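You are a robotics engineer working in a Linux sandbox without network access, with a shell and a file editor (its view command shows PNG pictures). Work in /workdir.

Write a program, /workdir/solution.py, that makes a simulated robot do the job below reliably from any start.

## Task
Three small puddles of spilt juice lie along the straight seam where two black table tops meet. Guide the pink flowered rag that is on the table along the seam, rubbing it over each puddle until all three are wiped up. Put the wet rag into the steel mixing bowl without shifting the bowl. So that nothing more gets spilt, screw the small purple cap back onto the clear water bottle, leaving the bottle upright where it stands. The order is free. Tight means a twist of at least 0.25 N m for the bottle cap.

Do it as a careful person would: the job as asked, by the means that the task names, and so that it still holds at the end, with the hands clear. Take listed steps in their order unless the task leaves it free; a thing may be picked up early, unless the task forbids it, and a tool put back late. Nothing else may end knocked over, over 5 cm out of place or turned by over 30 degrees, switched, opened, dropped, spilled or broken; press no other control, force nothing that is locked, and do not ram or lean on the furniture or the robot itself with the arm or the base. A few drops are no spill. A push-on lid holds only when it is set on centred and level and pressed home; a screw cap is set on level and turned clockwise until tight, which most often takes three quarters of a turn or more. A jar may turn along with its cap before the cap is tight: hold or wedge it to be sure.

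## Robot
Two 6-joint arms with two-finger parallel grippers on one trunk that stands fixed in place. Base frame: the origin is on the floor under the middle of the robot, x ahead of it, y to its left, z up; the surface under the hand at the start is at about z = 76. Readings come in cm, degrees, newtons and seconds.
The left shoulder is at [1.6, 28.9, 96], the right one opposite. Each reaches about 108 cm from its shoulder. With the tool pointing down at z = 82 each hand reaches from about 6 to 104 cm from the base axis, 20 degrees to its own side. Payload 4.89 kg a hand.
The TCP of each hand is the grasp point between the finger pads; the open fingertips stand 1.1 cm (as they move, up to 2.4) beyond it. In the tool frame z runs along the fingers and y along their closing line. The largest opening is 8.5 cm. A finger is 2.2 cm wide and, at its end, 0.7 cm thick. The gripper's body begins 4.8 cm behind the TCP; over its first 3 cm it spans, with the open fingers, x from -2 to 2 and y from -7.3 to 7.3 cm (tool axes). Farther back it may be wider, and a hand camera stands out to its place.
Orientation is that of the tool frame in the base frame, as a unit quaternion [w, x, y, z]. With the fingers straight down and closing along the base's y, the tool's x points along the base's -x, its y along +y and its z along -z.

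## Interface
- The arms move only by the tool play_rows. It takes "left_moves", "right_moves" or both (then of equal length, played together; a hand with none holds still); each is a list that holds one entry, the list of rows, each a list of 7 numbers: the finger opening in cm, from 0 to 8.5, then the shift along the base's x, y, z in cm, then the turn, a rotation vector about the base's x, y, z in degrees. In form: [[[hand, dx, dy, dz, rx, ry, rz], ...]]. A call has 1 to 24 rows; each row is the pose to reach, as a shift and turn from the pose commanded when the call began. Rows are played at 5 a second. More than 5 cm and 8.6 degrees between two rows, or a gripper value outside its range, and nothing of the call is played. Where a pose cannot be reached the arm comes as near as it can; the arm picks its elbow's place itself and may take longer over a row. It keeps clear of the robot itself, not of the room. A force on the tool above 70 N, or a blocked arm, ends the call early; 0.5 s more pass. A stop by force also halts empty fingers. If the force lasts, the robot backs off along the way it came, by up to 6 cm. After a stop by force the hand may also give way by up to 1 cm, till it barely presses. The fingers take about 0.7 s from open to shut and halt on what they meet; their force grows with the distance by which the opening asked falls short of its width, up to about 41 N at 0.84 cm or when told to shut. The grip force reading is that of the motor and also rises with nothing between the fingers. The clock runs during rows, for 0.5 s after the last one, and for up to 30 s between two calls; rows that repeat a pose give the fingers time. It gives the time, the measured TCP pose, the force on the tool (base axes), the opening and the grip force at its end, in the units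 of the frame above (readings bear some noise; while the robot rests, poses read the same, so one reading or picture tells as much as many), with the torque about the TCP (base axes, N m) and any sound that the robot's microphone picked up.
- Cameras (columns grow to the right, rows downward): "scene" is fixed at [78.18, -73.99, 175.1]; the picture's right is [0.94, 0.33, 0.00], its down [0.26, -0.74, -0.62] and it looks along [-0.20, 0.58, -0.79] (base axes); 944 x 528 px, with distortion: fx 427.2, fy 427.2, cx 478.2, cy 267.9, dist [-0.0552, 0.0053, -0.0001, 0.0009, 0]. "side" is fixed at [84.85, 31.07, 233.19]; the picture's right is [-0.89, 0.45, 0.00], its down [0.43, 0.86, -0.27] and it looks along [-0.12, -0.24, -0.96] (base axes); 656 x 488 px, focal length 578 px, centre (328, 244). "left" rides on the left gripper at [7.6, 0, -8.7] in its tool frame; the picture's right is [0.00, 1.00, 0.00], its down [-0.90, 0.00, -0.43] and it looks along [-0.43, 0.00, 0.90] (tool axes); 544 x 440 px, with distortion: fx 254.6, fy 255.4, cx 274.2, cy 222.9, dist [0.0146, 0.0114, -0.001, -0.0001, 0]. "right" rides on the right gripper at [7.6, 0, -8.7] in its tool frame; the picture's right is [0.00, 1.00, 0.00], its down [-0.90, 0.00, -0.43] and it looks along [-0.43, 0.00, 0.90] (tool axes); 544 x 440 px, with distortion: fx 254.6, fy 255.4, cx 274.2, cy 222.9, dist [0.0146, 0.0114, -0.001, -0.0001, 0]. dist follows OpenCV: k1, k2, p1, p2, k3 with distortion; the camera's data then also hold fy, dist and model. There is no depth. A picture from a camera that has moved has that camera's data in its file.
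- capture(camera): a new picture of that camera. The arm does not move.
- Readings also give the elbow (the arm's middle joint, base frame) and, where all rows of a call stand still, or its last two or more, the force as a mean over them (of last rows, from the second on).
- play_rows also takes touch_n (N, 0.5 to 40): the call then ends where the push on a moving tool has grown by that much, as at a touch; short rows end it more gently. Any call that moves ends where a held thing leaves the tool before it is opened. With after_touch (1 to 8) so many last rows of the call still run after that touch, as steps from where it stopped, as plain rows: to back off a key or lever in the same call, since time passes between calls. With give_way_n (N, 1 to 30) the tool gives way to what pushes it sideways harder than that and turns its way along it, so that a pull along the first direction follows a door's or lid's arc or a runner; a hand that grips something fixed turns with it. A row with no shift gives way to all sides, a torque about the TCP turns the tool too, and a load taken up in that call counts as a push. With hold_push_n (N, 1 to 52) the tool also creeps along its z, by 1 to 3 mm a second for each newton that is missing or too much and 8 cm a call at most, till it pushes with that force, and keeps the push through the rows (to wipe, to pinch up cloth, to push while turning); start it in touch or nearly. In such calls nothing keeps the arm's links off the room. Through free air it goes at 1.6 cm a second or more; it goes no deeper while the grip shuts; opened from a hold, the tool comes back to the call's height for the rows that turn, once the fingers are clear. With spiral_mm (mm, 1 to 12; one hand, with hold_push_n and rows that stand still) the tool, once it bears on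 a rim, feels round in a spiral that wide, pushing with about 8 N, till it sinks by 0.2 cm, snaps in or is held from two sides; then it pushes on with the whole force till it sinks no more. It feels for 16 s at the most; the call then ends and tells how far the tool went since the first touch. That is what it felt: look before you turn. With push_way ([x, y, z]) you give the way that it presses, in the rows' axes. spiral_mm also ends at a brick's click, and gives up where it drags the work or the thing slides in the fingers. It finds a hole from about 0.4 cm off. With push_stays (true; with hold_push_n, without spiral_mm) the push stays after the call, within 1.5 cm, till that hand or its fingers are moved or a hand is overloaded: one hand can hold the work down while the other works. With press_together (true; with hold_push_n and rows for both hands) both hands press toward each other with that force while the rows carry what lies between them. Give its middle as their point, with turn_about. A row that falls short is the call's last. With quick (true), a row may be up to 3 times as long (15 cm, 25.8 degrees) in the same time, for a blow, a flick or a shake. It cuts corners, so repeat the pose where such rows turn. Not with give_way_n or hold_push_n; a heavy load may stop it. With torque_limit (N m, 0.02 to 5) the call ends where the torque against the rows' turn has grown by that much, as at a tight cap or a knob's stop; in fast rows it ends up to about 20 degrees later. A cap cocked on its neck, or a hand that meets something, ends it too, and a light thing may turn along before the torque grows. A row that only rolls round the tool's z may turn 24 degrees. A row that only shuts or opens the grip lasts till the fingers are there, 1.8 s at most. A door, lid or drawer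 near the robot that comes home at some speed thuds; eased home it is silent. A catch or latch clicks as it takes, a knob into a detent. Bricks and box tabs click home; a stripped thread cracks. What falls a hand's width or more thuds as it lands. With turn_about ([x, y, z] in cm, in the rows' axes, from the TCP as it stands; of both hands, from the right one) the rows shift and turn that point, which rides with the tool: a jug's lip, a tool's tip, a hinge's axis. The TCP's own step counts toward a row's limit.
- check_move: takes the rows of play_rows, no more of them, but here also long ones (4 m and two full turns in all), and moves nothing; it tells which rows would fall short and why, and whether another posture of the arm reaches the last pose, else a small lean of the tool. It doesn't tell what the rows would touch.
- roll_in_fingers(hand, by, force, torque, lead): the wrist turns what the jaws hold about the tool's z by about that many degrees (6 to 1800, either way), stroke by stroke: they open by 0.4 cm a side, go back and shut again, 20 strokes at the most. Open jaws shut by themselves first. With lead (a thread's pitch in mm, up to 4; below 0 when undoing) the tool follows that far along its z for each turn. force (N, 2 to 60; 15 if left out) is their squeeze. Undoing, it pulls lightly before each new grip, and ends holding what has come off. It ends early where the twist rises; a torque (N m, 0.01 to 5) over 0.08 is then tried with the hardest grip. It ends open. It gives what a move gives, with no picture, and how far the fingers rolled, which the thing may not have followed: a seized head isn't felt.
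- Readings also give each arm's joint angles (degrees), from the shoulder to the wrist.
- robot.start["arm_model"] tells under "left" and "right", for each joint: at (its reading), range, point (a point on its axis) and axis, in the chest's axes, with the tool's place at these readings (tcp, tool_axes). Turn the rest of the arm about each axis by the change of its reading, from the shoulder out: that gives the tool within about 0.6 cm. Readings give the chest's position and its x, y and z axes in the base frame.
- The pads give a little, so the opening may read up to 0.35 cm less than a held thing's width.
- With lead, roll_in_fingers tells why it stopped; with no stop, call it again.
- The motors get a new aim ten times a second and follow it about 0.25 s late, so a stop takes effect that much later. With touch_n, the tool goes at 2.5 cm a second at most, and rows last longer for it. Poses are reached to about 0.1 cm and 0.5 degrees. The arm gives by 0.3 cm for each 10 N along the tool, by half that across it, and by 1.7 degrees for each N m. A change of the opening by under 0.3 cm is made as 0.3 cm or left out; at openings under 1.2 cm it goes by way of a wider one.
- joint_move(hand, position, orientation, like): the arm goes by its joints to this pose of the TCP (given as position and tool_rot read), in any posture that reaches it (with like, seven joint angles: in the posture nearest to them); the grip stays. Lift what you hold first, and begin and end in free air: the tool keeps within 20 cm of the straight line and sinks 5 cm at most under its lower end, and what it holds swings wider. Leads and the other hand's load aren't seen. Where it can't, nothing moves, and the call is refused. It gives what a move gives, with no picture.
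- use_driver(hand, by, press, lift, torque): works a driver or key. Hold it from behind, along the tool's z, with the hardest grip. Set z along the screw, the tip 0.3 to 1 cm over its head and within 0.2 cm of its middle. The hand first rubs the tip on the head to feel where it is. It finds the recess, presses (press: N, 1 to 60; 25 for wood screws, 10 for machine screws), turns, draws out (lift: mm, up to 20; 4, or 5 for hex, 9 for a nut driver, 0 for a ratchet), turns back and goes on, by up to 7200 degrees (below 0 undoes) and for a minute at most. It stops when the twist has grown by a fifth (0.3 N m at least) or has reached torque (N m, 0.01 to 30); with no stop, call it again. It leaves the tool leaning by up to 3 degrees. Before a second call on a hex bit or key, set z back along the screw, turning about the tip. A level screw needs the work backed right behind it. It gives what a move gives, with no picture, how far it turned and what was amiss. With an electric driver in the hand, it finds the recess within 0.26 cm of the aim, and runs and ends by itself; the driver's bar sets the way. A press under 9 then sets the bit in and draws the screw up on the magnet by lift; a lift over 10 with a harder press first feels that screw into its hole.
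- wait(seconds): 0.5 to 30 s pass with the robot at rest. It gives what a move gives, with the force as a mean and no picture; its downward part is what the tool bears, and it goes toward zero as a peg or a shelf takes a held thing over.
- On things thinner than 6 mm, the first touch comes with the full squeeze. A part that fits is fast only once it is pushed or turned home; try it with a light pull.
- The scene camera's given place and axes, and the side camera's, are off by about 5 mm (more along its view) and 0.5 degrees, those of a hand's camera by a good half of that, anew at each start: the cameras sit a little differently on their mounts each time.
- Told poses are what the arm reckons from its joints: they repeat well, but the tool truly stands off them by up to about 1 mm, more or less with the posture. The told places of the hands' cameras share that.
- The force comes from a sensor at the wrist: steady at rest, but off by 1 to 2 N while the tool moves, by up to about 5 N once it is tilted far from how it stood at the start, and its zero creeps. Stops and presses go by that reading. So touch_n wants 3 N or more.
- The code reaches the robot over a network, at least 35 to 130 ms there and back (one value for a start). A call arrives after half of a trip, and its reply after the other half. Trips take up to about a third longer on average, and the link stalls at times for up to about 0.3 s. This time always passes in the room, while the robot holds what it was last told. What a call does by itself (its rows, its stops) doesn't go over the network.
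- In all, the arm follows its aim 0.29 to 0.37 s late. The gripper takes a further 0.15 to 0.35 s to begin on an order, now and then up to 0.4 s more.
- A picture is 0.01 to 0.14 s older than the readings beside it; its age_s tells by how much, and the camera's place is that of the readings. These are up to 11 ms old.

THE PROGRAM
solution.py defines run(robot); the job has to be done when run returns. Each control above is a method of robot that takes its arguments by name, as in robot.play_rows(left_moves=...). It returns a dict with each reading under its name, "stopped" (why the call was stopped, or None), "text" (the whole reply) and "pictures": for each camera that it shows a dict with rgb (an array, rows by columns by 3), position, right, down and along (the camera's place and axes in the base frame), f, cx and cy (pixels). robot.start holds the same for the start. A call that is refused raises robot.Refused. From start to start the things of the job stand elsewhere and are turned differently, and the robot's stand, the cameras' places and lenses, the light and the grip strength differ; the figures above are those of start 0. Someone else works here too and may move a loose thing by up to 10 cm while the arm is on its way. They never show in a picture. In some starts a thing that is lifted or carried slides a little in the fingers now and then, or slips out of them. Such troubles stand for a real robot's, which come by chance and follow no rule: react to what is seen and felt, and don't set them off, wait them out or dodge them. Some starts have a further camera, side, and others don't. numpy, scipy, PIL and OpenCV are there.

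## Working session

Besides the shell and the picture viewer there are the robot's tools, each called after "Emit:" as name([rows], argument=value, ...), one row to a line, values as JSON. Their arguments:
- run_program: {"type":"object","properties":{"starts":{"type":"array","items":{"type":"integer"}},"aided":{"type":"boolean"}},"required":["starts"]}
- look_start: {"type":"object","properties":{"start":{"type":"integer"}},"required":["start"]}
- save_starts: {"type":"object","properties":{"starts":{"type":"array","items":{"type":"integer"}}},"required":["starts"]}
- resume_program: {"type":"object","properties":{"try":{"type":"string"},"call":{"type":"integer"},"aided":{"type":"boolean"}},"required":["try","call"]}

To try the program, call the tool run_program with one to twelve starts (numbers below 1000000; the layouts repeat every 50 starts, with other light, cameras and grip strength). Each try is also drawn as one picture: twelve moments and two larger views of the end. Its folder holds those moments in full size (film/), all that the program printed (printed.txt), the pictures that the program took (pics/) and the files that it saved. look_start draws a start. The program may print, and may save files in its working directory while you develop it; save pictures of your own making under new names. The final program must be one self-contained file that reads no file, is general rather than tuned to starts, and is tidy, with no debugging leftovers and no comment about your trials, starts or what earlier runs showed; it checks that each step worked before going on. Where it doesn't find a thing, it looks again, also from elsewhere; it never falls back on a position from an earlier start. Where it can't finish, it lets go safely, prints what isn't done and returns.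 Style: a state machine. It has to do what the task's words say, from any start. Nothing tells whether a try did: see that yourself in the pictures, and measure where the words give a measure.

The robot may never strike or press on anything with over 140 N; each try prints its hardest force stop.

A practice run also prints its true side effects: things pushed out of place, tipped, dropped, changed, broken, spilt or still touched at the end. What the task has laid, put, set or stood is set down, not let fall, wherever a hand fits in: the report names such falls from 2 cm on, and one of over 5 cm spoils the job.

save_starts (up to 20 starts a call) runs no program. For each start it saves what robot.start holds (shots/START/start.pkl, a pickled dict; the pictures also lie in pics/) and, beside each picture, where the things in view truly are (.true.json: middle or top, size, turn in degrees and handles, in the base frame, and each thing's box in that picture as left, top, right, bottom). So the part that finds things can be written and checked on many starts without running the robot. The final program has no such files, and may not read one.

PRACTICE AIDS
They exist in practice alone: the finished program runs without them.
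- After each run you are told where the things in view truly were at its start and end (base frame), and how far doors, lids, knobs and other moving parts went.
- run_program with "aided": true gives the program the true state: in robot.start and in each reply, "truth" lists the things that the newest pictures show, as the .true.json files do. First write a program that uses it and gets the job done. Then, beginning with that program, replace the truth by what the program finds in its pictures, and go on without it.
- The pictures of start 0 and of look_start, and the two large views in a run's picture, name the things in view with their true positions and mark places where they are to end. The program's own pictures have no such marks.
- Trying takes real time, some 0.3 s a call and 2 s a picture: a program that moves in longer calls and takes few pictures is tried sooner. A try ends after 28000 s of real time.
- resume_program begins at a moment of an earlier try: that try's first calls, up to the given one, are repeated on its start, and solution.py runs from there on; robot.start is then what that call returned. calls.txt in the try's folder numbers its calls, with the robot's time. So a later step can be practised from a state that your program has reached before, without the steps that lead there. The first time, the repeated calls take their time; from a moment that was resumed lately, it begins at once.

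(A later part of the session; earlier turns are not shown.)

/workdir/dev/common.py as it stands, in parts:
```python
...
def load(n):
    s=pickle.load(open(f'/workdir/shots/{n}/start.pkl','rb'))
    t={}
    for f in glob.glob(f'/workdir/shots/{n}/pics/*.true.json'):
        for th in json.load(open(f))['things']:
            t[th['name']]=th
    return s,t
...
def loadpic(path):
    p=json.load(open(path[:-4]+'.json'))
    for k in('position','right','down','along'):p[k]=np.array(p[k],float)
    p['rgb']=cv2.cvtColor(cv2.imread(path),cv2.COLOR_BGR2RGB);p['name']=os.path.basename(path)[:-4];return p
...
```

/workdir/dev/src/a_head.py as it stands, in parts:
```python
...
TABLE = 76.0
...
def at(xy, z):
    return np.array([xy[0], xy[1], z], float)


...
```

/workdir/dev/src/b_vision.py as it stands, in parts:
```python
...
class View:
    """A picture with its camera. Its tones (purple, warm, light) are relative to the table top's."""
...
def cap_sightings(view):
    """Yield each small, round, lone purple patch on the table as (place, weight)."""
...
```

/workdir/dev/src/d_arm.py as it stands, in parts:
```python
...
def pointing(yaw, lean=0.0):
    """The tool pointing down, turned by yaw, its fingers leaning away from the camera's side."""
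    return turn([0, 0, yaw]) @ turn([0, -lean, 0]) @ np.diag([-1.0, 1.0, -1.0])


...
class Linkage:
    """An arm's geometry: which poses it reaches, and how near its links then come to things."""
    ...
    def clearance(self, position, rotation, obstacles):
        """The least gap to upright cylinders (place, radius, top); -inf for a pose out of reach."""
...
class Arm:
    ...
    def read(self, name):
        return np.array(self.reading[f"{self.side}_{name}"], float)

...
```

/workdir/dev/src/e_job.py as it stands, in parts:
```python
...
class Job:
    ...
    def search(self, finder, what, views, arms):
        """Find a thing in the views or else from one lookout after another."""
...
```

Emit:
run_program(starts=[31,49,15,4,5,7,9,10,13,14,17,19], aided=true)

```text
start 31: the program ran to its end; ended at 78 s after 58 calls; force stops 0; side effects: bottle/cap tipped; picture: runs/023_start31/film.png
truly, at the start (base frame, cm): spare flowered rag middle [96.3, -47.1, 76.7], its own corners [[97.7, -32.9, 76.1], [90.5, -47.9, 76.2], [94.2, -60.9, 76.2], [99.5, -45.6, 78.5]], 41% lying open; steel mixing bowl middle [62.1, -14.4, 82.2], turned -13.0 degrees; water bottle middle [92.2, 36.1, 87.8], turned 38.0 degrees; bucket lid middle [60.6, 45.3, 103.8], turned 90.0 degrees; bottle cap middle [62.0, 17.0, 76.7], turned 90.0 degrees; red bucket middle [60.6, 45.3, 88.8], turned 90.0 degrees
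truly, at the end (base frame, cm): spare flowered rag middle [96.3, -47.1, 76.7], its own corners [[97.7, -32.9, 76.1], [90.5, -47.9, 76.2], [94.2, -60.9, 76.2], [99.5, -45.6, 78.5]], 41% lying open; steel mixing bowl middle [62.1, -14.4, 82.2], turned -13.0 degrees; water bottle middle [92.2, 36.1, 87.8], turned 38.0 degrees; bucket lid middle [60.6, 45.3, 103.8], turned 90.0 degrees; red bucket middle [60.6, 45.3, 88.8], turned 90.0 degrees
truly, parts that move: carton lid turns from 0 (shut) to 115 (open) degrees: -0 at the start, -0 to -0 on the way, -0 at the end
Something slipped out of the fingers at AIM_CAP; looking for it.
Giving up at SHIFT_CAP: the cap lies where no hand can get at it.
Not done: the cap is not screwed tight onto the bottle; the puddles are not wiped up; the rag is not in the bowl.

start 49: the program ran to its end; ended at 185 s after 126 calls; force stops 0; side effects: none; picture: runs/023_start49/film.png
truly, at the start (base frame, cm): spare flowered rag middle [91.3, -37.1, 76.7], its own corners [[92.7, -22.9, 76.1], [85.5, -37.9, 76.2], [89.2, -50.9, 76.2], [94.5, -35.6, 78.5]], 41% lying open; steel mixing bowl middle [50.2, 5.8, 82.2], turned -77.0 degrees; water bottle middle [87.2, 46.1, 87.8], turned 38.0 degrees; bottle cap middle [57.0, 27.0, 76.7], turned 90.0 degrees; bucket lid middle [55.6, 55.3, 103.8], turned 90.0 degrees; birthday candle pack middle [76.7, 25.8, 76.9], turned 90.0 degrees
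truly, at the end (base frame, cm): spare flowered rag middle [91.3, -37.1, 76.7], its own corners [[92.7, -22.9, 76.1], [85.5, -37.9, 76.2], [89.2, -50.9, 76.2], [94.5, -35.6, 78.5]], 41% lying open; steel mixing bowl middle [50.2, 5.8, 82.2], turned -77.0 degrees; water bottle middle [87.4, 46.0, 87.8], turned 41.0 degrees; bottle cap middle [87.4, 46.0, 99.2], turned -36.0 degrees; carton lid middle [86.9, 64.6, 103.3], turned to -0.0 degrees (shut 0.0, open 115.0); birthday candle pack middle [76.7, 25.8, 76.9], turned 90.0 degrees; decorating set carton middle [86.9, 64.8, 98.5], turned 90.0 degrees; torn wrapper middle [82.1, 16.3, 76.0], its own corners [[84.1, 12.7, 76.0], [82.9, 20.4, 76.0], [80.1, 20.0, 76.1], [81.3, 12.3, 76.0]], 100% lying open; berry filling pail lid middle [75.3, 65.2, 93.6], turned 82.0 degrees; glaze pail middle [94.2, 64.5, 84.6], turned 32.0 degrees; tape dispenser middle [101.9, 9.9, 81.1], turned 124.0 degrees; bucket lid middle [55.6, 55.3, 103.8], turned 90.0 degrees; berry filling pail middle [75.3, 65.2, 84.6], turned 82.0 degrees; red bucket middle [55.6, 55.3, 88.8], turned 90.0 degrees
truly, parts that move: carton lid turns from 0 (shut) to 115 (open) degrees: -0 at the start, -0 to -0 on the way, -0 at the end
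Not done: the puddles are not wiped up; the rag is not in the bowl.

start 15: the program ran to its end; ended at 184 s after 120 calls; force stops 0; side effects: none; picture: runs/023_start15/film.png
truly, at the start (base frame, cm): spare flowered rag middle [96.3, -42.1, 76.7], its own corners [[97.7, -27.9, 76.1], [90.5, -42.9, 76.2], [94.2, -55.9, 76.2], [99.5, -40.6, 78.5]], 41% lying open; steel mixing bowl middle [63.3, 1.3, 82.2], turned -176.0 degrees; water bottle middle [92.2, 41.1, 87.8], turned 38.0 degrees; bucket lid middle [60.6, 50.3, 103.8], turned 90.0 degrees; bottle cap middle [62.0, 22.0, 76.7], turned 90.0 degrees; red bucket middle [60.6, 50.3, 88.8], turned 90.0 degrees
truly, at the end (base frame, cm): spare flowered rag middle [96.3, -42.1, 76.7], its own corners [[97.7, -27.9, 76.1], [90.5, -42.9, 76.2], [94.2, -55.9, 76.2], [99.5, -40.6, 78.5]], 41% lying open; steel mixing bowl middle [63.3, 1.3, 82.2], turned -176.0 degrees; water bottle middle [92.2, 41.0, 87.8], turned 39.0 degrees; bottle cap middle [92.2, 41.0, 99.2], turned -81.0 degrees; carton lid middle [91.9, 59.6, 103.3], turned to -0.0 degrees (shut 0.0, open 115.0); birthday candle pack middle [81.7, 20.9, 76.9], turned 90.0 degrees; decorating set carton middle [91.9, 59.8, 98.5], turned 90.0 degrees; glaze pail lid middle [99.2, 59.5, 93.6], turned 32.0 degrees; torn wrapper middle [87.1, 11.4, 76.0], its own corners [[89.1, 7.7, 76.0], [87.9, 15.4, 76.0], [85.1, 15.0, 76.1], [86.3, 7.3, 76.0]], 100% lying open; berry filling pail lid middle [80.3, 60.2, 93.6], turned 82.0 degrees; glaze pail middle [99.2, 59.5, 84.6], turned 32.0 degrees; tape dispenser middle [106.9, 5.0, 81.1], turned 124.0 degrees; bucket lid middle [60.6, 50.3, 103.8], turned 90.0 degrees;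 berry filling pail middle [80.3, 60.2, 84.6], turned 82.0 degrees; front old tape scrap middle [112.1, 4.1, 78.8], turned -146.0 degrees; red bucket middle [60.6, 50.3, 88.8], turned 90.0 degrees
truly, parts that move: carton lid turns from 0 (shut) to 115 (open) degrees: -0 at the start, -0 to -0 on the way, -0 at the end
Not done: the puddles are not wiped up; the rag is not in the bowl.

start 4: the program ran to its end; ended at 162 s after 111 calls; force stops 0; side effects: none; picture: runs/023_start4/film.png
truly, at the start (base frame, cm): spare flowered rag middle [91.3, -42.1, 76.7], its own corners [[92.7, -27.9, 76.1], [85.5, -42.9, 76.2], [89.2, -55.9, 76.2], [94.5, -40.6, 78.5]], 41% lying open; steel mixing bowl middle [70.5, -10.7, 82.2], turned -95.0 degrees; water bottle middle [87.2, 41.1, 87.8], turned 38.0 degrees; bucket lid middle [55.6, 50.3, 103.8], turned 90.0 degrees; bottle cap middle [57.0, 22.0, 76.7], turned 90.0 degrees
truly, at the end (base frame, cm): spare flowered rag middle [91.3, -42.1, 76.7], its own corners [[92.7, -27.9, 76.1], [85.5, -42.9, 76.2], [89.2, -55.9, 76.2], [94.5, -40.6, 78.5]], 41% lying open; steel mixing bowl middle [70.5, -10.7, 82.2], turned -95.0 degrees; water bottle middle [87.2, 41.1, 87.8], turned 39.0 degrees; bottle cap middle [87.2, 41.1, 99.2], turned -52.0 degrees; carton lid middle [86.9, 59.6, 103.3], turned to -0.0 degrees (shut 0.0, open 115.0); birthday candle pack middle [76.7, 20.8, 76.9], turned 90.0 degrees; decorating set carton middle [86.9, 59.8, 98.5], turned 90.0 degrees; glaze pail lid middle [94.2, 59.5, 93.6], turned 32.0 degrees; torn wrapper middle [82.1, 11.3, 76.0], its own corners [[84.1, 7.7, 76.0], [82.9, 15.4, 76.0], [80.1, 15.0, 76.1], [81.3, 7.3, 76.0]], 100%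 lying open; glaze pail middle [94.2, 59.5, 84.6], turned 32.0 degrees; bucket lid middle [55.6, 50.3, 103.8], turned 90.0 degrees; tape dispenser middle [101.9, 4.9, 81.1], turned 124.0 degrees; berry filling pail middle [75.3, 60.2, 84.6], turned 82.0 degrees; glaze pail handle middle [95.6, 65.0, 88.2], turned to -0.0 degrees (shut 0.0, open 236.0); red bucket middle [55.6, 50.3, 88.8], turned 90.0 degrees; front old tape scrap middle [107.1, 4.0, 78.8], turned -146.0 degrees
truly, parts that move: carton lid turns from 0 (shut) to 115 (open) degrees: -0 at the start, -0 to -0 on the way, -0 at the end; glaze pail handle turns from 0 (shut) to 236 (open) degrees: -0 at the start, -0 to -0 on the way, -0 at the end
Not done: the puddles are not wiped up; the rag is not in the bowl.

start 5: the program ran to its end; ended at 151 s after 98 calls; force stops 0; side effects: none; picture: runs/023_start5/film.png
truly, at the start (base frame, cm): spare flowered rag middle [91.3, -42.1, 76.7], its own corners [[92.7, -27.9, 76.1], [85.5, -42.9, 76.2], [89.2, -55.9, 76.2], [94.5, -40.6, 78.5]], 41% lying open; steel mixing bowl middle [65.4, -11.6, 82.2], turned 72.0 degrees; water bottle middle [87.2, 41.1, 87.8], turned 38.0 degrees; bucket lid middle [55.6, 50.3, 103.8], turned 90.0 degrees
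truly, at the end (base frame, cm): spare flowered rag middle [91.3, -42.1, 76.7], its own corners [[92.7, -27.9, 76.1], [85.5, -42.9, 76.2], [89.2, -55.9, 76.2], [94.5, -40.6, 78.5]], 41% lying open; steel mixing bowl middle [65.4, -11.6, 82.2], turned 72.0 degrees; water bottle middle [87.5, 41.0, 87.8], turned 40.0 degrees; bottle cap middle [87.5, 41.0, 99.2], turned -97.0 degrees; carton lid middle [86.9, 59.6, 103.3], turned to -0.0 degrees (shut 0.0, open 115.0); birthday candle pack middle [76.7, 20.9, 76.9], turned 90.0 degrees; decorating set carton middle [86.9, 59.8, 98.5], turned 90.0 degrees; glaze pail lid middle [94.2, 59.5, 93.6], turned 32.0 degrees; berry filling pail lid middle [75.3, 60.2, 93.6], turned 82.0 degrees; glaze pail middle [94.2, 59.5, 84.6], turned 32.0 degrees; tape dispenser middle [101.9, 5.0, 81.1], turned 124.0 degrees; bucket lid middle [55.6, 50.3, 103.8], turned 90.0 degrees; berry filling pail middle [75.3, 60.2, 84.6], turned 82.0 degrees; front old tape scrap middle [107.1, 4.1, 78.8], turned -146.0 degrees; red bucket middle [55.6, 50.3, 88.8], turned 90.0 degrees
truly, parts that move: carton lid turns from 0 (shut) to 115 (open) degrees: -0 at the start, -0 to -0 on the way, -0 at the end
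Not done: the puddles are not wiped up; the rag is not in the bowl.

start 7: the program ran to its end; ended at 162 s after 106 calls; force stops 0; side effects: none; picture: runs/023_start7/film.png
truly, at the start (base frame, cm): spare flowered rag middle [91.3, -37.1, 76.7], its own corners [[92.7, -22.9, 76.1], [85.5, -37.9, 76.2], [89.2, -50.9, 76.2], [94.5, -35.6, 78.5]], 41% lying open; steel mixing bowl middle [57.1, -3.9, 82.2], turned -158.0 degrees; water bottle middle [87.2, 46.1, 87.8], turned 38.0 degrees; bucket lid middle [55.6, 55.3, 103.8], turned 90.0 degrees
truly, at the end (base frame, cm): spare flowered rag middle [91.3, -37.1, 76.7], its own corners [[92.7, -22.9, 76.1], [85.5, -37.9, 76.2], [89.2, -50.9, 76.2], [94.5, -35.6, 78.5]], 41% lying open; steel mixing bowl middle [57.1, -3.9, 82.2], turned -158.0 degrees; water bottle middle [87.4, 46.1, 87.8], turned 40.0 degrees; bottle cap middle [87.4, 46.1, 99.2], turned -82.0 degrees; carton lid middle [86.9, 64.6, 103.3], turned to -0.0 degrees (shut 0.0, open 115.0); birthday candle pack middle [76.7, 25.8, 76.9], turned 90.0 degrees; decorating set carton middle [86.9, 64.8, 98.5], turned 90.0 degrees; glaze pail lid middle [94.2, 64.5, 93.6], turned 32.0 degrees; torn wrapper middle [82.1, 16.3, 76.0], its own corners [[84.1, 12.7, 76.0], [82.9, 20.4, 76.0], [80.1, 20.0, 76.1], [81.3, 12.3, 76.0]], 100% lying open; berry filling pail lid middle [75.3, 65.2, 93.6], turned 82.0 degrees; glaze pail middle [94.2, 64.5, 84.6], turned 32.0 degrees; bucket lid middle [55.6, 55.3, 103.8], turned 90.0 degrees; tape dispenser middle [101.9, 9.9, 81.1], turned 124.0 degrees; berry filling pail middle [75.3, 65.2, 84.6], turned 82.0 degrees; front old tape scrap middle [107.1, 9.0, 78.8], turned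 -146.0 degrees; red bucket middle [55.6, 55.3, 88.8], turned 90.0 degrees
truly, parts that move: carton lid turns from 0 (shut) to 115 (open) degrees: -0 at the start, -0 to -0 on the way, -0 at the end
Not done: the puddles are not wiped up; the rag is not in the bowl.

start 9: the program ran to its end; ended at 160 s after 98 calls; force stops 0; side effects: none; picture: runs/023_start9/film.png
truly, at the start (base frame, cm): spare flowered rag middle [96.3, -37.1, 76.7], its own corners [[97.7, -22.9, 76.1], [90.5, -37.9, 76.2], [94.2, -50.9, 76.2], [99.5, -35.6, 78.5]], 41% lying open; steel mixing bowl middle [61.9, -0.2, 82.2], turned 40.0 degrees; water bottle middle [92.2, 46.1, 87.8], turned 38.0 degrees; bottle cap middle [62.0, 27.0, 76.7], turned 90.0 degrees; bucket lid middle [60.6, 55.3, 103.8], turned 90.0 degrees
truly, at the end (base frame, cm): spare flowered rag middle [96.3, -37.1, 76.7], its own corners [[97.7, -22.9, 76.1], [90.5, -37.9, 76.2], [94.2, -50.9, 76.2], [99.5, -35.6, 78.5]], 41% lying open; steel mixing bowl middle [61.9, -0.2, 82.2], turned 40.0 degrees; water bottle middle [92.2, 46.2, 87.8], turned 37.0 degrees; bottle cap middle [92.2, 46.2, 99.2], turned 177.0 degrees; carton lid middle [91.9, 64.6, 103.3], turned to -0.0 degrees (shut 0.0, open 115.0); birthday candle pack middle [81.7, 25.9, 76.9], turned 90.0 degrees; decorating set carton middle [91.9, 64.8, 98.5], turned 90.0 degrees; glaze pail lid middle [99.2, 64.5, 93.6], turned 32.0 degrees; torn wrapper middle [87.1, 16.4, 76.0], its own corners [[89.1, 12.7, 76.0], [87.9, 20.4, 76.0], [85.1, 20.0, 76.1], [86.3, 12.3, 76.0]], 100% lying open; berry filling pail lid middle [80.3, 65.2, 93.6], turned 82.0 degrees; glaze pail middle [99.2, 64.5, 84.6], turned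 32.0 degrees; bucket lid middle [60.6, 55.3, 103.8], turned 90.0 degrees; tape dispenser middle [106.9, 10.0, 81.1], turned 124.0 degrees; berry filling pail middle [80.3, 65.2, 84.6], turned 82.0 degrees; red bucket middle [60.6, 55.3, 88.8], turned 90.0 degrees; front old tape scrap middle [112.1, 9.1, 78.8], turned -146.0 degrees
truly, parts that move: carton lid turns from 0 (shut) to 115 (open) degrees: -0 at the start, -0 to -0 on the way, -0 at the end
Not done: the puddles are not wiped up; the rag is not in the bowl.

start 10: the program ran to its end; ended at 173 s after 114 calls; force stops 0; side effects: none; picture: runs/023_start10/film.png
truly, at the start (base frame, cm): spare flowered rag middle [96.3, -47.1, 76.7], its own corners [[97.7, -32.9, 76.1], [90.5, -47.9, 76.2], [94.2, -60.9, 76.2], [99.5, -45.6, 78.5]], 41% lying open; steel mixing bowl middle [66.6, -8.8, 82.2], turned -178.0 degrees; water bottle middle [92.2, 36.1, 87.8], turned 38.0 degrees; bucket lid middle [60.6, 45.3, 103.8], turned 90.0 degrees
truly, at the end (base frame, cm): spare flowered rag middle [96.3, -47.1, 76.7], its own corners [[97.7, -32.9, 76.1], [90.5, -47.9, 76.2], [94.2, -60.9, 76.2], [99.5, -45.6, 78.5]], 41% lying open; steel mixing bowl middle [66.6, -8.8, 82.2], turned -178.0 degrees; water bottle middle [92.2, 36.0, 87.8], turned 39.0 degrees; bottle cap middle [92.2, 36.0, 99.2], turned -127.0 degrees; carton lid middle [91.9, 54.6, 103.3], turned to -0.0 degrees (shut 0.0, open 115.0); birthday candle pack middle [81.7, 15.9, 76.9], turned 90.0 degrees; decorating set carton middle [91.9, 54.8, 98.5], turned 90.0 degrees; glaze pail lid middle [99.2, 54.5, 93.6], turned 32.0 degrees; torn wrapper middle [87.1, 6.4, 76.0], its own corners [[89.1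, 2.7, 76.0], [87.9, 10.4, 76.0], [85.1, 10.0, 76.1], [86.3, 2.3, 76.0]], 100% lying open; berry filling pail lid middle [80.3, 55.2, 93.6], turned 82.0 degrees; glaze pail middle [99.2, 54.5, 84.6], turned 32.0 degrees; bucket lid middle [60.6, 45.3, 103.8], turned 90.0 degrees; tape dispenser middle [106.9, 0.0, 81.1], turned 124.0 degrees; berry filling pail middle [80.3, 55.2, 84.6], turned 82.0 degrees; red bucket middle [60.6, 45.3, 88.8], turned 90.0 degrees; front old tape scrap middle [112.1, -0.9, 78.8], turned -146.0 degrees
truly, parts that move: carton lid turns from 0 (shut) to 115 (open) degrees: -0 at the start, -0 to -0 on the way, -0 at the end
Not done: the puddles are not wiped up; the rag is not in the bowl.

start 13: the program ran to its end; ended at 155 s after 102 calls; force stops 0; side effects: none; picture: runs/023_start13/film.png
truly, at the start (base frame, cm): spare flowered rag middle [96.3, -42.1, 76.7], its own corners [[97.7, -27.9, 76.1], [90.5, -42.9, 76.2], [94.2, -55.9, 76.2], [99.5, -40.6, 78.5]], 41% lying open; steel mixing bowl middle [70.3, -9.1, 82.2], turned -166.0 degrees; water bottle middle [92.2, 41.1, 87.8], turned 38.0 degrees; bucket lid middle [60.6, 50.3, 103.8], turned 90.0 degrees
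truly, at the end (base frame, cm): spare flowered rag middle [96.3, -42.1, 76.7], its own corners [[97.7, -27.9, 76.1], [90.5, -42.9, 76.2], [94.2, -55.9, 76.2], [99.5, -40.6, 78.5]], 41% lying open; steel mixing bowl middle [70.3, -9.1, 82.2], turned -166.0 degrees; water bottle middle [92.1, 40.9, 87.8], turned 37.0 degrees; bottle cap middle [92.1, 40.9, 99.2], turned -129.0 degrees; carton lid middle [91.9, 59.6, 103.3], turned to -0.0 degrees (shut 0.0, open 115.0); birthday candle pack middle [81.7, 20.8, 76.9], turned 90.0 degrees; decorating set carton middle [91.9, 59.8, 98.5], turned 90.0 degrees; torn wrapper middle [87.1, 11.3, 76.0], its own corners [[89.1, 7.7, 76.0], [87.9, 15.4, 76.0], [85.1, 15.0, 76.1], [86.3, 7.3, 76.0]], 100% lying open; berry filling pail lid middle [80.3, 60.2, 93.6], turned 82.0 degrees; glaze pail middle [99.2, 59.5, 84.6], turned 32.0 degrees; bucket lid middle [60.6, 50.3, 103.8], turned 90.0 degrees; tape dispenser middle [106.9, 4.9, 81.1], turned 124.0 degrees; berry filling pail middle [80.3, 60.2, 84.6], turned 82.0 degrees; front old tape scrap middle [112.1, 4.0, 78.8], turned -146.0 degrees; red bucket middle [60.6, 50.3, 88.8], turned 90.0 degrees
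truly, parts that move: carton lid turns from 0 (shut) to 115 (open) degrees: -0 at the start, -0 to -0 on the way, -0 at the end
Not done: the puddles are not wiped up; the rag is not in the bowl.

start 14: the program ran to its end; ended at 155 s after 103 calls; force stops 0; side effects: none; picture: runs/023_start14/film.png
truly, at the start (base frame, cm): spare flowered rag middle [86.3, -47.1, 76.7], its own corners [[87.7, -32.9, 76.1], [80.5, -47.9, 76.2], [84.2, -60.9, 76.2], [89.5, -45.6, 78.5]], 41% lying open; steel mixing bowl middle [66.0, -17.6, 82.2], turned -170.0 degrees; water bottle middle [82.2, 36.1, 87.8], turned 38.0 degrees; bucket lid middle [50.6, 45.3, 103.8], turned 90.0 degrees; bottle cap middle [52.0, 17.0, 76.7], turned 90.0 degrees; red bucket middle [50.6, 45.3, 88.8], turned 90.0 degrees; birthday candle pack middle [71.7, 15.9, 76.9], turned 90.0 degrees
truly, at the end (base frame, cm): spare flowered rag middle [86.3, -47.1, 76.7], its own corners [[87.7, -32.9, 76.1], [80.5, -47.9, 76.2], [84.2, -60.9, 76.2], [89.5, -45.6, 78.5]], 41% lying open; steel mixing bowl middle [66.0, -17.6, 82.2], turned -170.0 degrees; water bottle middle [82.5, 35.9, 87.8], turned 39.0 degrees; bottle cap middle [82.5, 35.9, 99.2], turned -127.0 degrees; carton lid middle [81.9, 54.6, 103.3], turned to -0.0 degrees (shut 0.0, open 115.0); birthday candle pack middle [71.7, 15.9, 76.9], turned 90.0 degrees; decorating set carton middle [81.9, 54.8, 98.5], turned 90.0 degrees; torn wrapper middle [77.1, 6.3, 76.0], its own corners [[79.1, 2.7, 76.0], [77.9, 10.4, 76.0], [75.1, 10.0, 76.1], [76.3, 2.3, 76.0]], 100% lying open; glaze pail middle [89.2, 54.5, 84.6], turned 32.0 degrees; tape dispenser middle [96.9, 0.0, 81.1], turned 124.0 degrees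; bucket lid middle [50.6, 45.3, 103.8], turned 90.0 degrees; berry filling pail middle [70.3, 55.2, 84.6], turned 82.0 degrees; red bucket middle [50.6, 45.3, 88.8], turned 90.0 degrees
truly, parts that move: carton lid turns from 0 (shut) to 115 (open) degrees: -0 at the start, -0 to -0 on the way, -0 at the end
Not done: the puddles are not wiped up; the rag is not in the bowl.

start 17: the program ran to its end; ended at 178 s after 121 calls; force stops 0; side effects: none; picture: runs/023_start17/film.png
truly, at the start (base frame, cm): spare flowered rag middle [96.3, -42.1, 76.7], its own corners [[97.7, -27.9, 76.1], [90.5, -42.9, 76.2], [94.2, -55.9, 76.2], [99.5, -40.6, 78.5]], 41% lying open; steel mixing bowl middle [60.4, -7.9, 82.2], turned 153.0 degrees; water bottle middle [92.2, 41.1, 87.8], turned 38.0 degrees; bucket lid middle [60.6, 50.3, 103.8], turned 90.0 degrees; bottle cap middle [62.0, 22.0, 76.7], turned 90.0 degrees
truly, at the end (base frame, cm): spare flowered rag middle [96.3, -42.1, 76.7], its own corners [[97.7, -27.9, 76.1], [90.5, -42.9, 76.2], [94.2, -55.9, 76.2], [99.5, -40.6, 78.5]], 41% lying open; steel mixing bowl middle [60.4, -7.9, 82.2], turned 153.0 degrees; water bottle middle [92.3, 41.2, 87.8], turned 39.0 degrees; bottle cap middle [92.3, 41.2, 99.2], turned -83.0 degrees; carton lid middle [91.9, 59.6, 103.3], turned to -0.0 degrees (shut 0.0, open 115.0); birthday candle pack middle [81.7, 20.8, 76.9], turned 90.0 degrees; decorating set carton middle [91.9, 59.8, 98.5], turned 90.0 degrees; glaze pail lid middle [99.2, 59.5, 93.6], turned 32.0 degrees; torn wrapper middle [87.1, 11.3, 76.0], its own corners [[89.1, 7.7, 76.0], [87.9, 15.4, 76.0], [85.1, 15.0, 76.1], [86.3, 7.3, 76.0]], 100% lying open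; berry filling pail lid middle [80.3, 60.2, 93.6], turned 82.0 degrees; glaze pail middle [99.2, 59.5, 84.6], turned 32.0 degrees; tape dispenser middle [106.9, 4.9, 81.1], turned 124.0 degrees; bucket lid middle [60.6, 50.3, 103.8], turned 90.0 degrees; berry filling pail middle [80.3, 60.2, 84.6], turned 82.0 degrees; front old tape scrap middle [112.1, 4.0, 78.8], turned -146.0 degrees; red bucket middle [60.6, 50.3, 88.8], turned 90.0 degrees
truly, parts that move: carton lid turns from 0 (shut) to 115 (open) degrees: -0 at the start, -0 to -0 on the way, -0 at the end
Not done: the puddles are not wiped up; the rag is not in the bowl.

start 19: the program ran to its end; ended at 151 s after 99 calls; force stops 0; side effects: none; picture: runs/023_start19/film.png
truly, at the start (base frame, cm): spare flowered rag middle [91.3, -37.1, 76.7], its own corners [[92.7, -22.9, 76.1], [85.5, -37.9, 76.2], [89.2, -50.9, 76.2], [94.5, -35.6, 78.5]], 41% lying open; steel mixing bowl middle [65.6, -0.4, 82.2], turned -86.0 degrees; water bottle middle [87.2, 46.1, 87.8], turned 38.0 degrees; bucket lid middle [55.6, 55.3, 103.8], turned 90.0 degrees; bottle cap middle [57.0, 27.0, 76.7], turned 90.0 degrees
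truly, at the end (base frame, cm): spare flowered rag middle [91.3, -37.1, 76.7], its own corners [[92.7, -22.9, 76.1], [85.5, -37.9, 76.2], [89.2, -50.9, 76.2], [94.5, -35.6, 78.5]], 41% lying open; steel mixing bowl middle [65.6, -0.4, 82.2], turned -86.0 degrees; water bottle middle [87.2, 46.0, 87.8], turned 41.0 degrees; bottle cap middle [87.2, 46.0, 99.2], turned -126.0 degrees; carton lid middle [86.9, 64.6, 103.3], turned to -0.0 degrees (shut 0.0, open 115.0); birthday candle pack middle [76.7, 25.8, 76.9], turned 90.0 degrees; decorating set carton middle [86.9, 64.8, 98.5], turned 90.0 degrees; glaze pail lid middle [94.2, 64.5, 93.6], turned 32.0 degrees; torn wrapper middle [82.1, 16.3, 76.0], its own corners [[84.1, 12.7, 76.0], [82.9, 20.4, 76.0], [80.1, 20.0, 76.1], [81.3, 12.3, 76.0]], 100% lying open; berry filling pail lid middle [75.3, 65.2, 93.6], turned 82.0 degrees; glaze pail middle [94.2, 64.5, 84.6], turned 32.0 degrees; bucket lid middle [55.6, 55.3, 103.8], turned 90.0 degrees; tape dispenser middle [101.9, 9.9, 81.1], turned 124.0 degrees; berry filling pail middle [75.3, 65.2, 84.6], turned 82.0 degrees; glaze pail handle middle [95.6, 70.0, 88.2], turned to -0.0 degrees (shut 0.0, open 236.0); front old tape scrap middle [107.1, 9.0, 78.8], turned -146.0 degrees
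truly, parts that move: carton lid turns from 0 (shut) to 115 (open) degrees: -0 at the start, -0 to -0 on the way, -0 at the end; glaze pail handle turns from 0 (shut) to 236 (open) degrees: -0 at the start, -0 to -0 on the way, -0 at the end
Not done: the puddles are not wiped up; the rag is not in the bowl.
```

```bash
cd /workdir/runs; python3 - <<'P'
import re,glob
for d in sorted(glob.glob('023_*')):
    L=open(d+'/log.txt').read().split('\n')
    def tr(l):
        b=re.search(r"'water bottle', (\[[^]]*\]), ([-\d.]+)",l); c=re.search(r"'bottle cap', (\[[^]]*\]), ([-\d.]+)",l)
        return (float(b[2]),float(c[2]),b[1]) if b and c else None
    i=[k for k,l in enumerate(L) if 'start_thread' in l]
    if not i: continue
    i=i[-1]
    a=[tr(l) for l in L[:i] if tr(l)][-1]; e=[tr(l) for l in L[i:] if tr(l)][-1]
    rel=((a[1]-a[0])-(e[1]-e[0]))%360
    print(d,'rel',rel,'pecks',sum(l.startswith('peck') for l in L),[l[6:22] for l in L if l.startswith('twist')],[l[4:10] for l in L if l.startswith('top')],[l[11:16] for l in L if l.startswith('table felt')],[l[10:14] for l in L if l.startswith('wears')])
    print('     ',[l[12:] for l in L if l.startswith('bottle seen')])
P
cut -c1-230 023_start31/log.txt | sed -n '/===== take_cap/,$p'
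```

```text
023_start10 rel 258.0 pecks 3 ['30 0.11 False 21', '30 0.11 True 252', '61 0.33 True 261'] ['-5.662', '-0.140', '-0.210'] ['-0.12', '-0.01'] ['0.06', '9.13']
      ['[-0.011 -0.027]', '[-0.028  0.024]', '[-0.098  0.038]', '[-0.087  0.099]', '[-0.038  0.066]', '[0.04  0.004]', '[ 0.047 -0.021]']
023_start13 rel 258.0 pecks 1 ['30 0.11 False 21', '30 0.11 True 249', '61 0.33 True 260'] ['-0.010', '-0.170', '-0.210'] ['-0.14', '-0.03'] ['0.05', '9.50']
      ['[-0.085 -0.044]', '[-0.026 -0.19 ]', '[-0.045 -0.223]', '[-0.06  -0.148]', '[ 0.003 -0.128]']
023_start14 rel 258.0 pecks 1 ['30 0.11 False 22', '30 0.11 True 253', '61 0.33 True 261'] ['-1.987', '-0.160', '-0.220'] ['-0.01', '-0.00'] ['0.13', '11.0']
      ['[ 0.106 -0.019]', '[ 0.209 -0.224]', '[ 0.188 -0.209]', '[ 0.321 -0.137]', '[ 0.35 -0.04]']
023_start15 rel 257.0 pecks 6 ['30 0.11 False 21', '30 0.11 True 251', '61 0.33 True 260'] ['-0.020', '-0.170', '-0.190'] ['0.040', '0.0'] ['0.0', '10.9']
      ['[0.037 0.037]', '[0.012 0.049]', '[-0.025  0.082]', '[0.015 0.061]', '[0.011 0.046]', '[-0.02 -0.06]', '[ 0.023 -0.246]', '[ 0.012 -0.227]', '[ 0.073 -0.193]', '[ 0.086 -0.055]']
023_start17 rel 259.0 pecks 3 ['30 0.11 False 21', '30 0.11 True 251', '61 0.33 True 259'] ['-0.030', '-0.170', '-0.179'] ['-0.00', '-0.03'] ['0.0', '8.94']
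      ['[-0.03   0.027]', '[-0.008  0.022]', '[-0.041  0.115]', '[-0.     0.088]', '[0.026 0.087]', '[0.125 0.129]', '[0.154 0.12 ]']
023_start19 rel 259.0 pecks 1 ['30 0.11 False 21', '30 0.11 True 250', '61 0.33 True 257'] ['-0.010', '-0.170', '-0.210'] ['0.0', '-0.07'] ['0.0', '9.98']
      ['[-0.032 -0.084]', '[-0.194 -0.115]', '[-0.162 -0.086]', '[-0.021 -0.116]', '[-0.002 -0.047]']
023_start4 rel 258.0 pecks 2 ['30 0.11 False 21', '30 0.11 True 250', '61 0.33 True 258'] ['-0.060', '-0.190', '-0.250'] ['0.040', '-0.07'] ['0.0', '8.65']
      ['[-0.006 -0.01 ]', '[-0.09   0.025]', '[-0.101 -0.018]', '[-0.092 -0.037]', '[-0.025 -0.022]', '[ 0.018 -0.059]']
023_start49 rel 259.0 pecks 5 ['30 0.11 False 21', '30 0.11 True 251', '61 0.33 True 258'] ['-0.020', '-0.170', '-0.200'] ['0.010', '-0.03'] ['0.13', '9.06']
      ['[ 0.002 -0.026]', '[ 0.007 -0.009]', '[-0.008 -0.017]', '[ 0.026 -0.028]', '[0.074 0.002]', '[ 0.099 -0.023]', '[ 0.099 -0.007]', '[ 0.25  -0.031]', '[ 0.303 -0.037]']
023_start5 rel 258.0 pecks 1 ['30 0.11 False 21', '30 0.11 True 252', '61 0.33 True 260'] ['0.0199', '-0.130', '-0.180'] ['-0.14', '0.020'] ['0.07', '8.95']
      ['[ 0.103 -0.004]', '[ 0.16  -0.042]', '[ 0.18  -0.058]', '[ 0.299 -0.121]', '[ 0.322 -0.187]']
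023_start7 rel 259.0 pecks 1 ['30 0.11 False 22', '30 0.11 True 249', '61 0.33 True 258'] ['-0.010', '-0.190', '-0.220'] ['0.050', '-0.03'] ['0.07', '9.33']
      ['[-0.015  0.074]', '[ 0.083 -0.061]', '[ 0.103 -0.06 ]', '[ 0.249 -0.093]', '[ 0.245 -0.086]']
023_start9 rel 259.0 pecks 1 ['30 0.11 False 21', '30 0.11 True 253', '61 0.33 True 262'] ['-0.040', '-0.190', '-0.220'] ['-0.06', '-0.03'] ['0.0', '10.0']
      ['[-0.011  0.09 ]', '[0.18  0.033]', '[ 0.153 -0.031]', '[ 0.153 -0.066]', '[0.157 0.022]']
===== take_cap
routes [np.float64(19.2)]
[29] 38.8 r 6x[5.2, 0.0, 0.0, 23.57, 0.0, 0.0, 0.0]  -> [52.97, 7.0, 108.01] yaw -0.2 lean [0.1, 0.3] F [0.2, -0.1, -0.4] T [0.01, 0.03, 0.0] w 5.21 g 0.0 
[30] 41.8 r 12x[5.2, -14.94, -48.98, 15.99, -0.34, 0.11, 0.23]  -> [38.03, -41.93, 123.98] yaw 0.0 lean [-0.1, 0.2] F [0.2, 0.0, -0.8] T [-0.01, 0.03, -0.01] w 5.21 g 0.0 
routes [np.float64(10.2)]
[31] 44.7 l 10x[5.2, 14.97, -34.98, -20.98, 0.02, -0.26, -45.0]  -> [52.96, 6.96, 103.01] yaw -45.0 lean [-0.0, 0.3] F [0.1, -0.8, 0.6] T [0.11, -0.02, 0.01] w 5.24 g 0.0 
[32] capture left ('spare flower', [96.3, -47.1, 76.7], None, None) ('steel mixing', [62.1, -14.4, 82.2], -13.0, 0) ('water bottle', [92.2, 36.1, 87.8], 38.0, 0) ('bottle cap', [53.3, 7.1, 76.7], 121.0, 0)
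[33] capture scene ('spare flower', [96.3, -47.1, 76.7], None, None) ('steel mixing', [62.1, -14.4, 82.2], -13.0, 0) ('water bottle', [92.2, 36.1, 87.8], 38.0, 0) ('bottle cap', [53.3, 7.1, 76.7], 121.0, 0)
routes [np.float64(15.4)]
[34] 46.6 l 5x[5.2, 0.04, 0.04, -19.01, -0.26, -0.02, 0.03]  -> [53.04, 7.0, 84.01] yaw -45.0 lean [0.0, -0.3] F [0.4, -0.7, 0.5] T [0.11, 0.03, 0.0] w 5.24 g 0.1 
[35] capture left ('spare flower', [96.3, -47.1, 76.7], None, None) ('steel mixing', [62.1, -14.4, 82.2], -13.0, 0) ('water bottle', [92.2, 36.1, 87.8], 38.0, 0) ('bottle cap', [53.3, 7.1, 76.7], 121.0, 0)
[36] 48.7 l 3x[5.2, 0.47, -0.22, -2.91, 0.26, 0.02, 0.03] {'touch_n': 6} -> [53.49, 6.82, 81.06] yaw -45.0 lean [0.1, -0.3] F [-0.4, -0.3, 1.1] T [0.04, -0.07, 0.02] w 5.24 g 0.1 
[37] 50.4 l 5x[5.2, 0.02, -0.04, -2.26, 0.0, 0.0, 0.0] {'touch_n': 3} -> [53.52, 6.83, 78.82] yaw -45.0 lean [0.1, -0.3] F [-0.7, -0.2, 0.7] T [0.04, -0.11, 0.02] w 5.24 g 0.1 
[38] 52.2 l 10x[5.2, -0.01, -0.05, -1.92, 0.0, 0.0, 0.0] {'touch_n': 3} -> [53.48, 6.75, 78.05] yaw -45.0 lean [0.1, -0.3] F [0.2, 0.1, -0.1] T [-0.02, 0.01, 0.0] w 5.24 g 0.2 STOP stopped in row 6 (left hand): the force on the to
table felt -0.04999999999999716
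[39] 53.0 l 1x[5.2, 0.0, 0.0, 0.42, 0.0, 0.0, 0.0]  -> [53.46, 6.77, 78.46] yaw -45.0 lean [0.1, -0.3] F [-0.2, -0.8, 1.0] T [0.13, -0.04, 0.01] w 5.24 g 0.1 
[40] 55.1 l 4x[0.0, 0.0, 0.0, 0.0, 0.0, 0.0, 0.0]  -> [53.49, 6.79, 78.47] yaw -45.0 lean [-0.0, -0.1] F [-0.2, -0.1, 0.5] T [0.02, -0.04, 0.01] w 3.11 g 25.7 
[41] 57.0 l 4x[4.2, 0.0, 0.0, 0.0, 0.0, 0.0, 0.0]  -> [53.49, 6.79, 78.47] yaw -45.0 lean [-0.0, -0.1] F [-0.6, 0.2, 0.5] T [-0.01, -0.09, 0.02] w 4.2 g 0.0 
[42] 60.0 l 12x[4.2, -0.0, -0.0, 0.0, 0.12, 0.05, 90.03]  -> [53.49, 6.78, 78.48] yaw 45.0 lean [0.1, 0.0] F [-0.4, 0.2, 1.1] T [-0.02, -0.07, 0.01] w 4.2 g 0.1 
[43] 61.9 l 4x[0.0, 0.0, 0.0, 0.0, 0.0, 0.0, 0.0]  -> [53.49, 6.78, 78.47] yaw 45.0 lean [0.1, 0.0] F [-0.5, -0.2, 0.8] T [0.04, -0.07, 0.01] w 3.05 g 25.5 
[44] capture left ('spare flower', [96.3, -47.1, 76.7], None, None) ('steel mixing', [62.1, -14.4, 82.2], -13.0, 0) ('water bottle', [92.2, 36.1, 87.8], 38.0, 0) ('bottle cap', [53.5, 6.8, 76.7], 122.0, 0)
[45] 63.4 l 3x[0.0, 0.0, 0.0, 4.0, 0.0, 0.0, 0.0]  -> [53.49, 6.74, 82.46] yaw 45.0 lean [0.1, 0.0] F [-1.1, -0.7, -0.4] T [0.1, -0.17, 0.0] w 3.05 g 25.8 
===== aim_cap
routes [np.float64(2.1), np.float64(6.7)]
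[46] 65.3 l 8x[0.0, 0.0, 0.0, 25.54, 0.0, 0.0, 0.0]  -> [53.55, 6.79, 102.53] yaw 45.0 lean [0.1, 0.0] F [0.1, -0.2, -0.6] T [0.04, -0.02, 0.01] w 0.0 g 20.2 STOP stopped in row 7 (left hand): the held thing left the tool; the com
===== find_bottle
[48] 70.2 l 4x[5.2, 0.0, 0.0, 0.0, 0.0, 0.0, 0.0]  -> [53.55, 6.78, 102.54] yaw 45.0 lean [0.1, 0.0] F [-0.1, -0.2, -0.5] T [0.03, -0.04, 0.0] w 5.24 g 0.1 
[49] capture left ('spare flower', [96.3, -47.1, 76.7], None, None) ('steel mixing', [62.1, -14.4, 82.2], -13.0, 0) ('water bottle', [92.2, 36.1, 87.8], 38.0, 0) ('bottle cap', [60.1, 1.6, 76.7], -18.0, 180)
[50] capture scene ('spare flower', [96.3, -47.1, 76.7], None, None) ('steel mixing', [62.1, -14.4, 82.2], -13.0, 0) ('water bottle', [92.2, 36.1, 87.8], 38.0, 0) ('bottle cap', [60.1, 1.6, 76.7], -18.0, 180)
[51] capture side ('spare flower', [96.3, -47.1, 76.7], None, None) ('steel mixing', [62.1, -14.4, 82.2], -13.0, 0) ('water bottle', [92.2, 36.1, 87.8], 38.0, 0) ('bottle cap', [60.1, 1.6, 76.7], -18.0, 180)
routes [np.float64(13.4)]
[52] 73.7 l 10x[5.2, 38.45, 16.22, 9.46, -8.9, -12.53, 44.7]  -> [91.98, 23.04, 111.87] yaw 89.5 lean [14.3, -3.2] F [0.0, 0.2, 1.1] T [0.01, 0.02, 0.0] w 5.24 g 0.0 
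[53] capture left ('spare flower', [96.3, -47.1, 76.7], None, None) ('steel mixing', [62.1, -14.4, 82.2], -13.0, 0) ('water bottle', [92.2, 36.1, 87.8], 38.0, 0)
bottle [92. 37.] [92.5 36.5]
wears cap 0.020000000000000004
===== find_cap
[54] capture left ('spare flower', [96.3, -47.1, 76.7], None, None) ('steel mixing', [62.1, -14.4, 82.2], -13.0, 0) ('water bottle', [92.2, 36.1, 87.8], 38.0, 0)
[55] capture right ('spare flower', [96.3, -47.1, 76.7], None, None) ('steel mixing', [62.1, -14.4, 82.2], -13.0, 0) ('water bottle', [92.2, 36.1, 87.8], 38.0, 0)
[56] capture scene ('spare flower', [96.3, -47.1, 76.7], None, None) ('steel mixing', [62.1, -14.4, 82.2], -13.0, 0) ('water bottle', [92.2, 36.1, 87.8], 38.0, 0)
[57] capture side ('spare flower', [96.3, -47.1, 76.7], None, None) ('steel mixing', [62.1, -14.4, 82.2], -13.0, 0) ('water bottle', [92.2, 36.1, 87.8], 38.0, 0)
===== shift_cap
routes [np.float64(9.1)]
[58] 78.2 l 13x[5.2, -53.99, 18.98, 12.13, 13.9, 8.8, -89.37]  -> [38.0, 41.94, 124.09] yaw 0.1 lean [0.1, -0.3] F [0.2, -0.4, 0.3] T [0.08, 0.01, 0.01] w 5.24 g 0.2 
routes [np.float64(35.4)]
```

View /workdir/runs/023_start31/film.png

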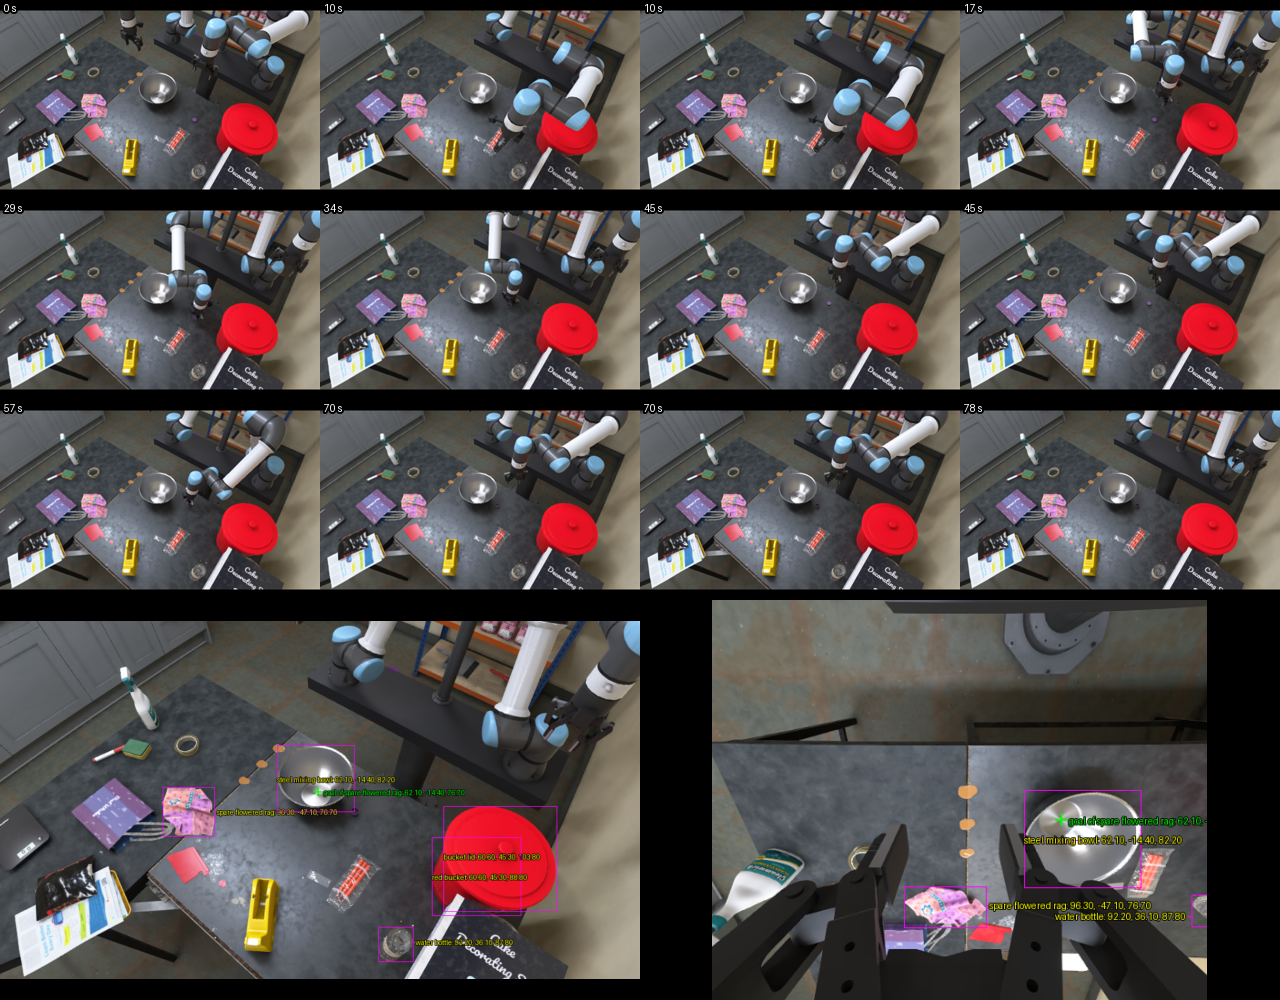

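```bash
cd /workdir/dev; ls ../runs/023_start31/pics/*.png | tail -9; grep survey ../runs/023_start31/log.txt; cat > t14.py <<'P'
from t8 import *
fs=sorted(glob.glob('../runs/023_start31/pics/*.png'))[-8:]
V=[View(loadpic(f)) for f in fs]
for f,v in zip(fs,V): print(f[-14:],[(p.round(1),round(w,1)) for p,w in cap_sightings(v)])
s,t=load(31)
for side in ('left','right'):
    Lk=Linkage(s,side)
    obs=[(np.array([60.6,45.3]),15.3,TABLE+27.5),(np.array([62.1,-14.4]),13.05,TABLE+12.4),(np.array([92.2,36.1]),3.25,TABLE+23.5)]
    for lean in (0,10,20,30,40):
        print(side,lean,max((round(Lk.clearance(at([60.1,1.6],TABLE+.7)-1.6*pointing(y,l)[:,2],pointing(y,l),obs),1),y,l) for y in range(-90,166,15) for l in (lean,-lean)))
s,t=load(0)
for k,v in t.items(): print(k,v.get('centre'),v.get('size'),v.get('yaw'))
P
python3 t14.py
```

```text
../runs/023_start31/pics/053_left.png
../runs/023_start31/pics/060_left.png
../runs/023_start31/pics/061_scene.png
../runs/023_start31/pics/062_side.png
../runs/023_start31/pics/064_left.png
../runs/023_start31/pics/065_left.png
../runs/023_start31/pics/066_right.png
../runs/023_start31/pics/067_scene.png
../runs/023_start31/pics/068_side.png
===== survey
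survey [61.  44.5] [ 62.245 -14.805] [[ 54.204 -40.523]
s/060_left.png [(array([60.3,  1.6]), np.float64(6.3))]
/061_scene.png [(array([60.8,  1.2]), np.float64(3.2))]
s/062_side.png []
s/064_left.png []
s/065_left.png []
/066_right.png []
/067_scene.png [(array([60.8,  1.2]), np.float64(3.3))]
s/068_side.png []
left 0 (np.float64(-0.9), -60, 0)
left 10 (np.float64(1.1), -75, 10)
left 20 (np.float64(0.9), -60, 20)
left 30 (np.float64(0.4), -45, 30)
left 40 (np.float64(0.5), 135, -40)
right 0 (np.float64(-0.9), -60, 0)
right 10 (np.float64(1.1), -75, 10)
right 20 (np.float64(1.6), -75, 20)
right 30 (np.float64(1.8), -90, 30)
right 40 (np.float64(1.9), 90, -40)
spare flowered rag [91.3, -47.1, 76.7] None None
steel mixing bowl [60.2, -11.1, 82.2] [26.0, 25.6, 12.5] -50.0
water bottle [87.2, 36.1, 87.8] [6.1, 5.9, 23.5] 38.0
bucket lid [55.6, 45.3, 103.8] [28.6, 28.6, 4.3] 90.0
```

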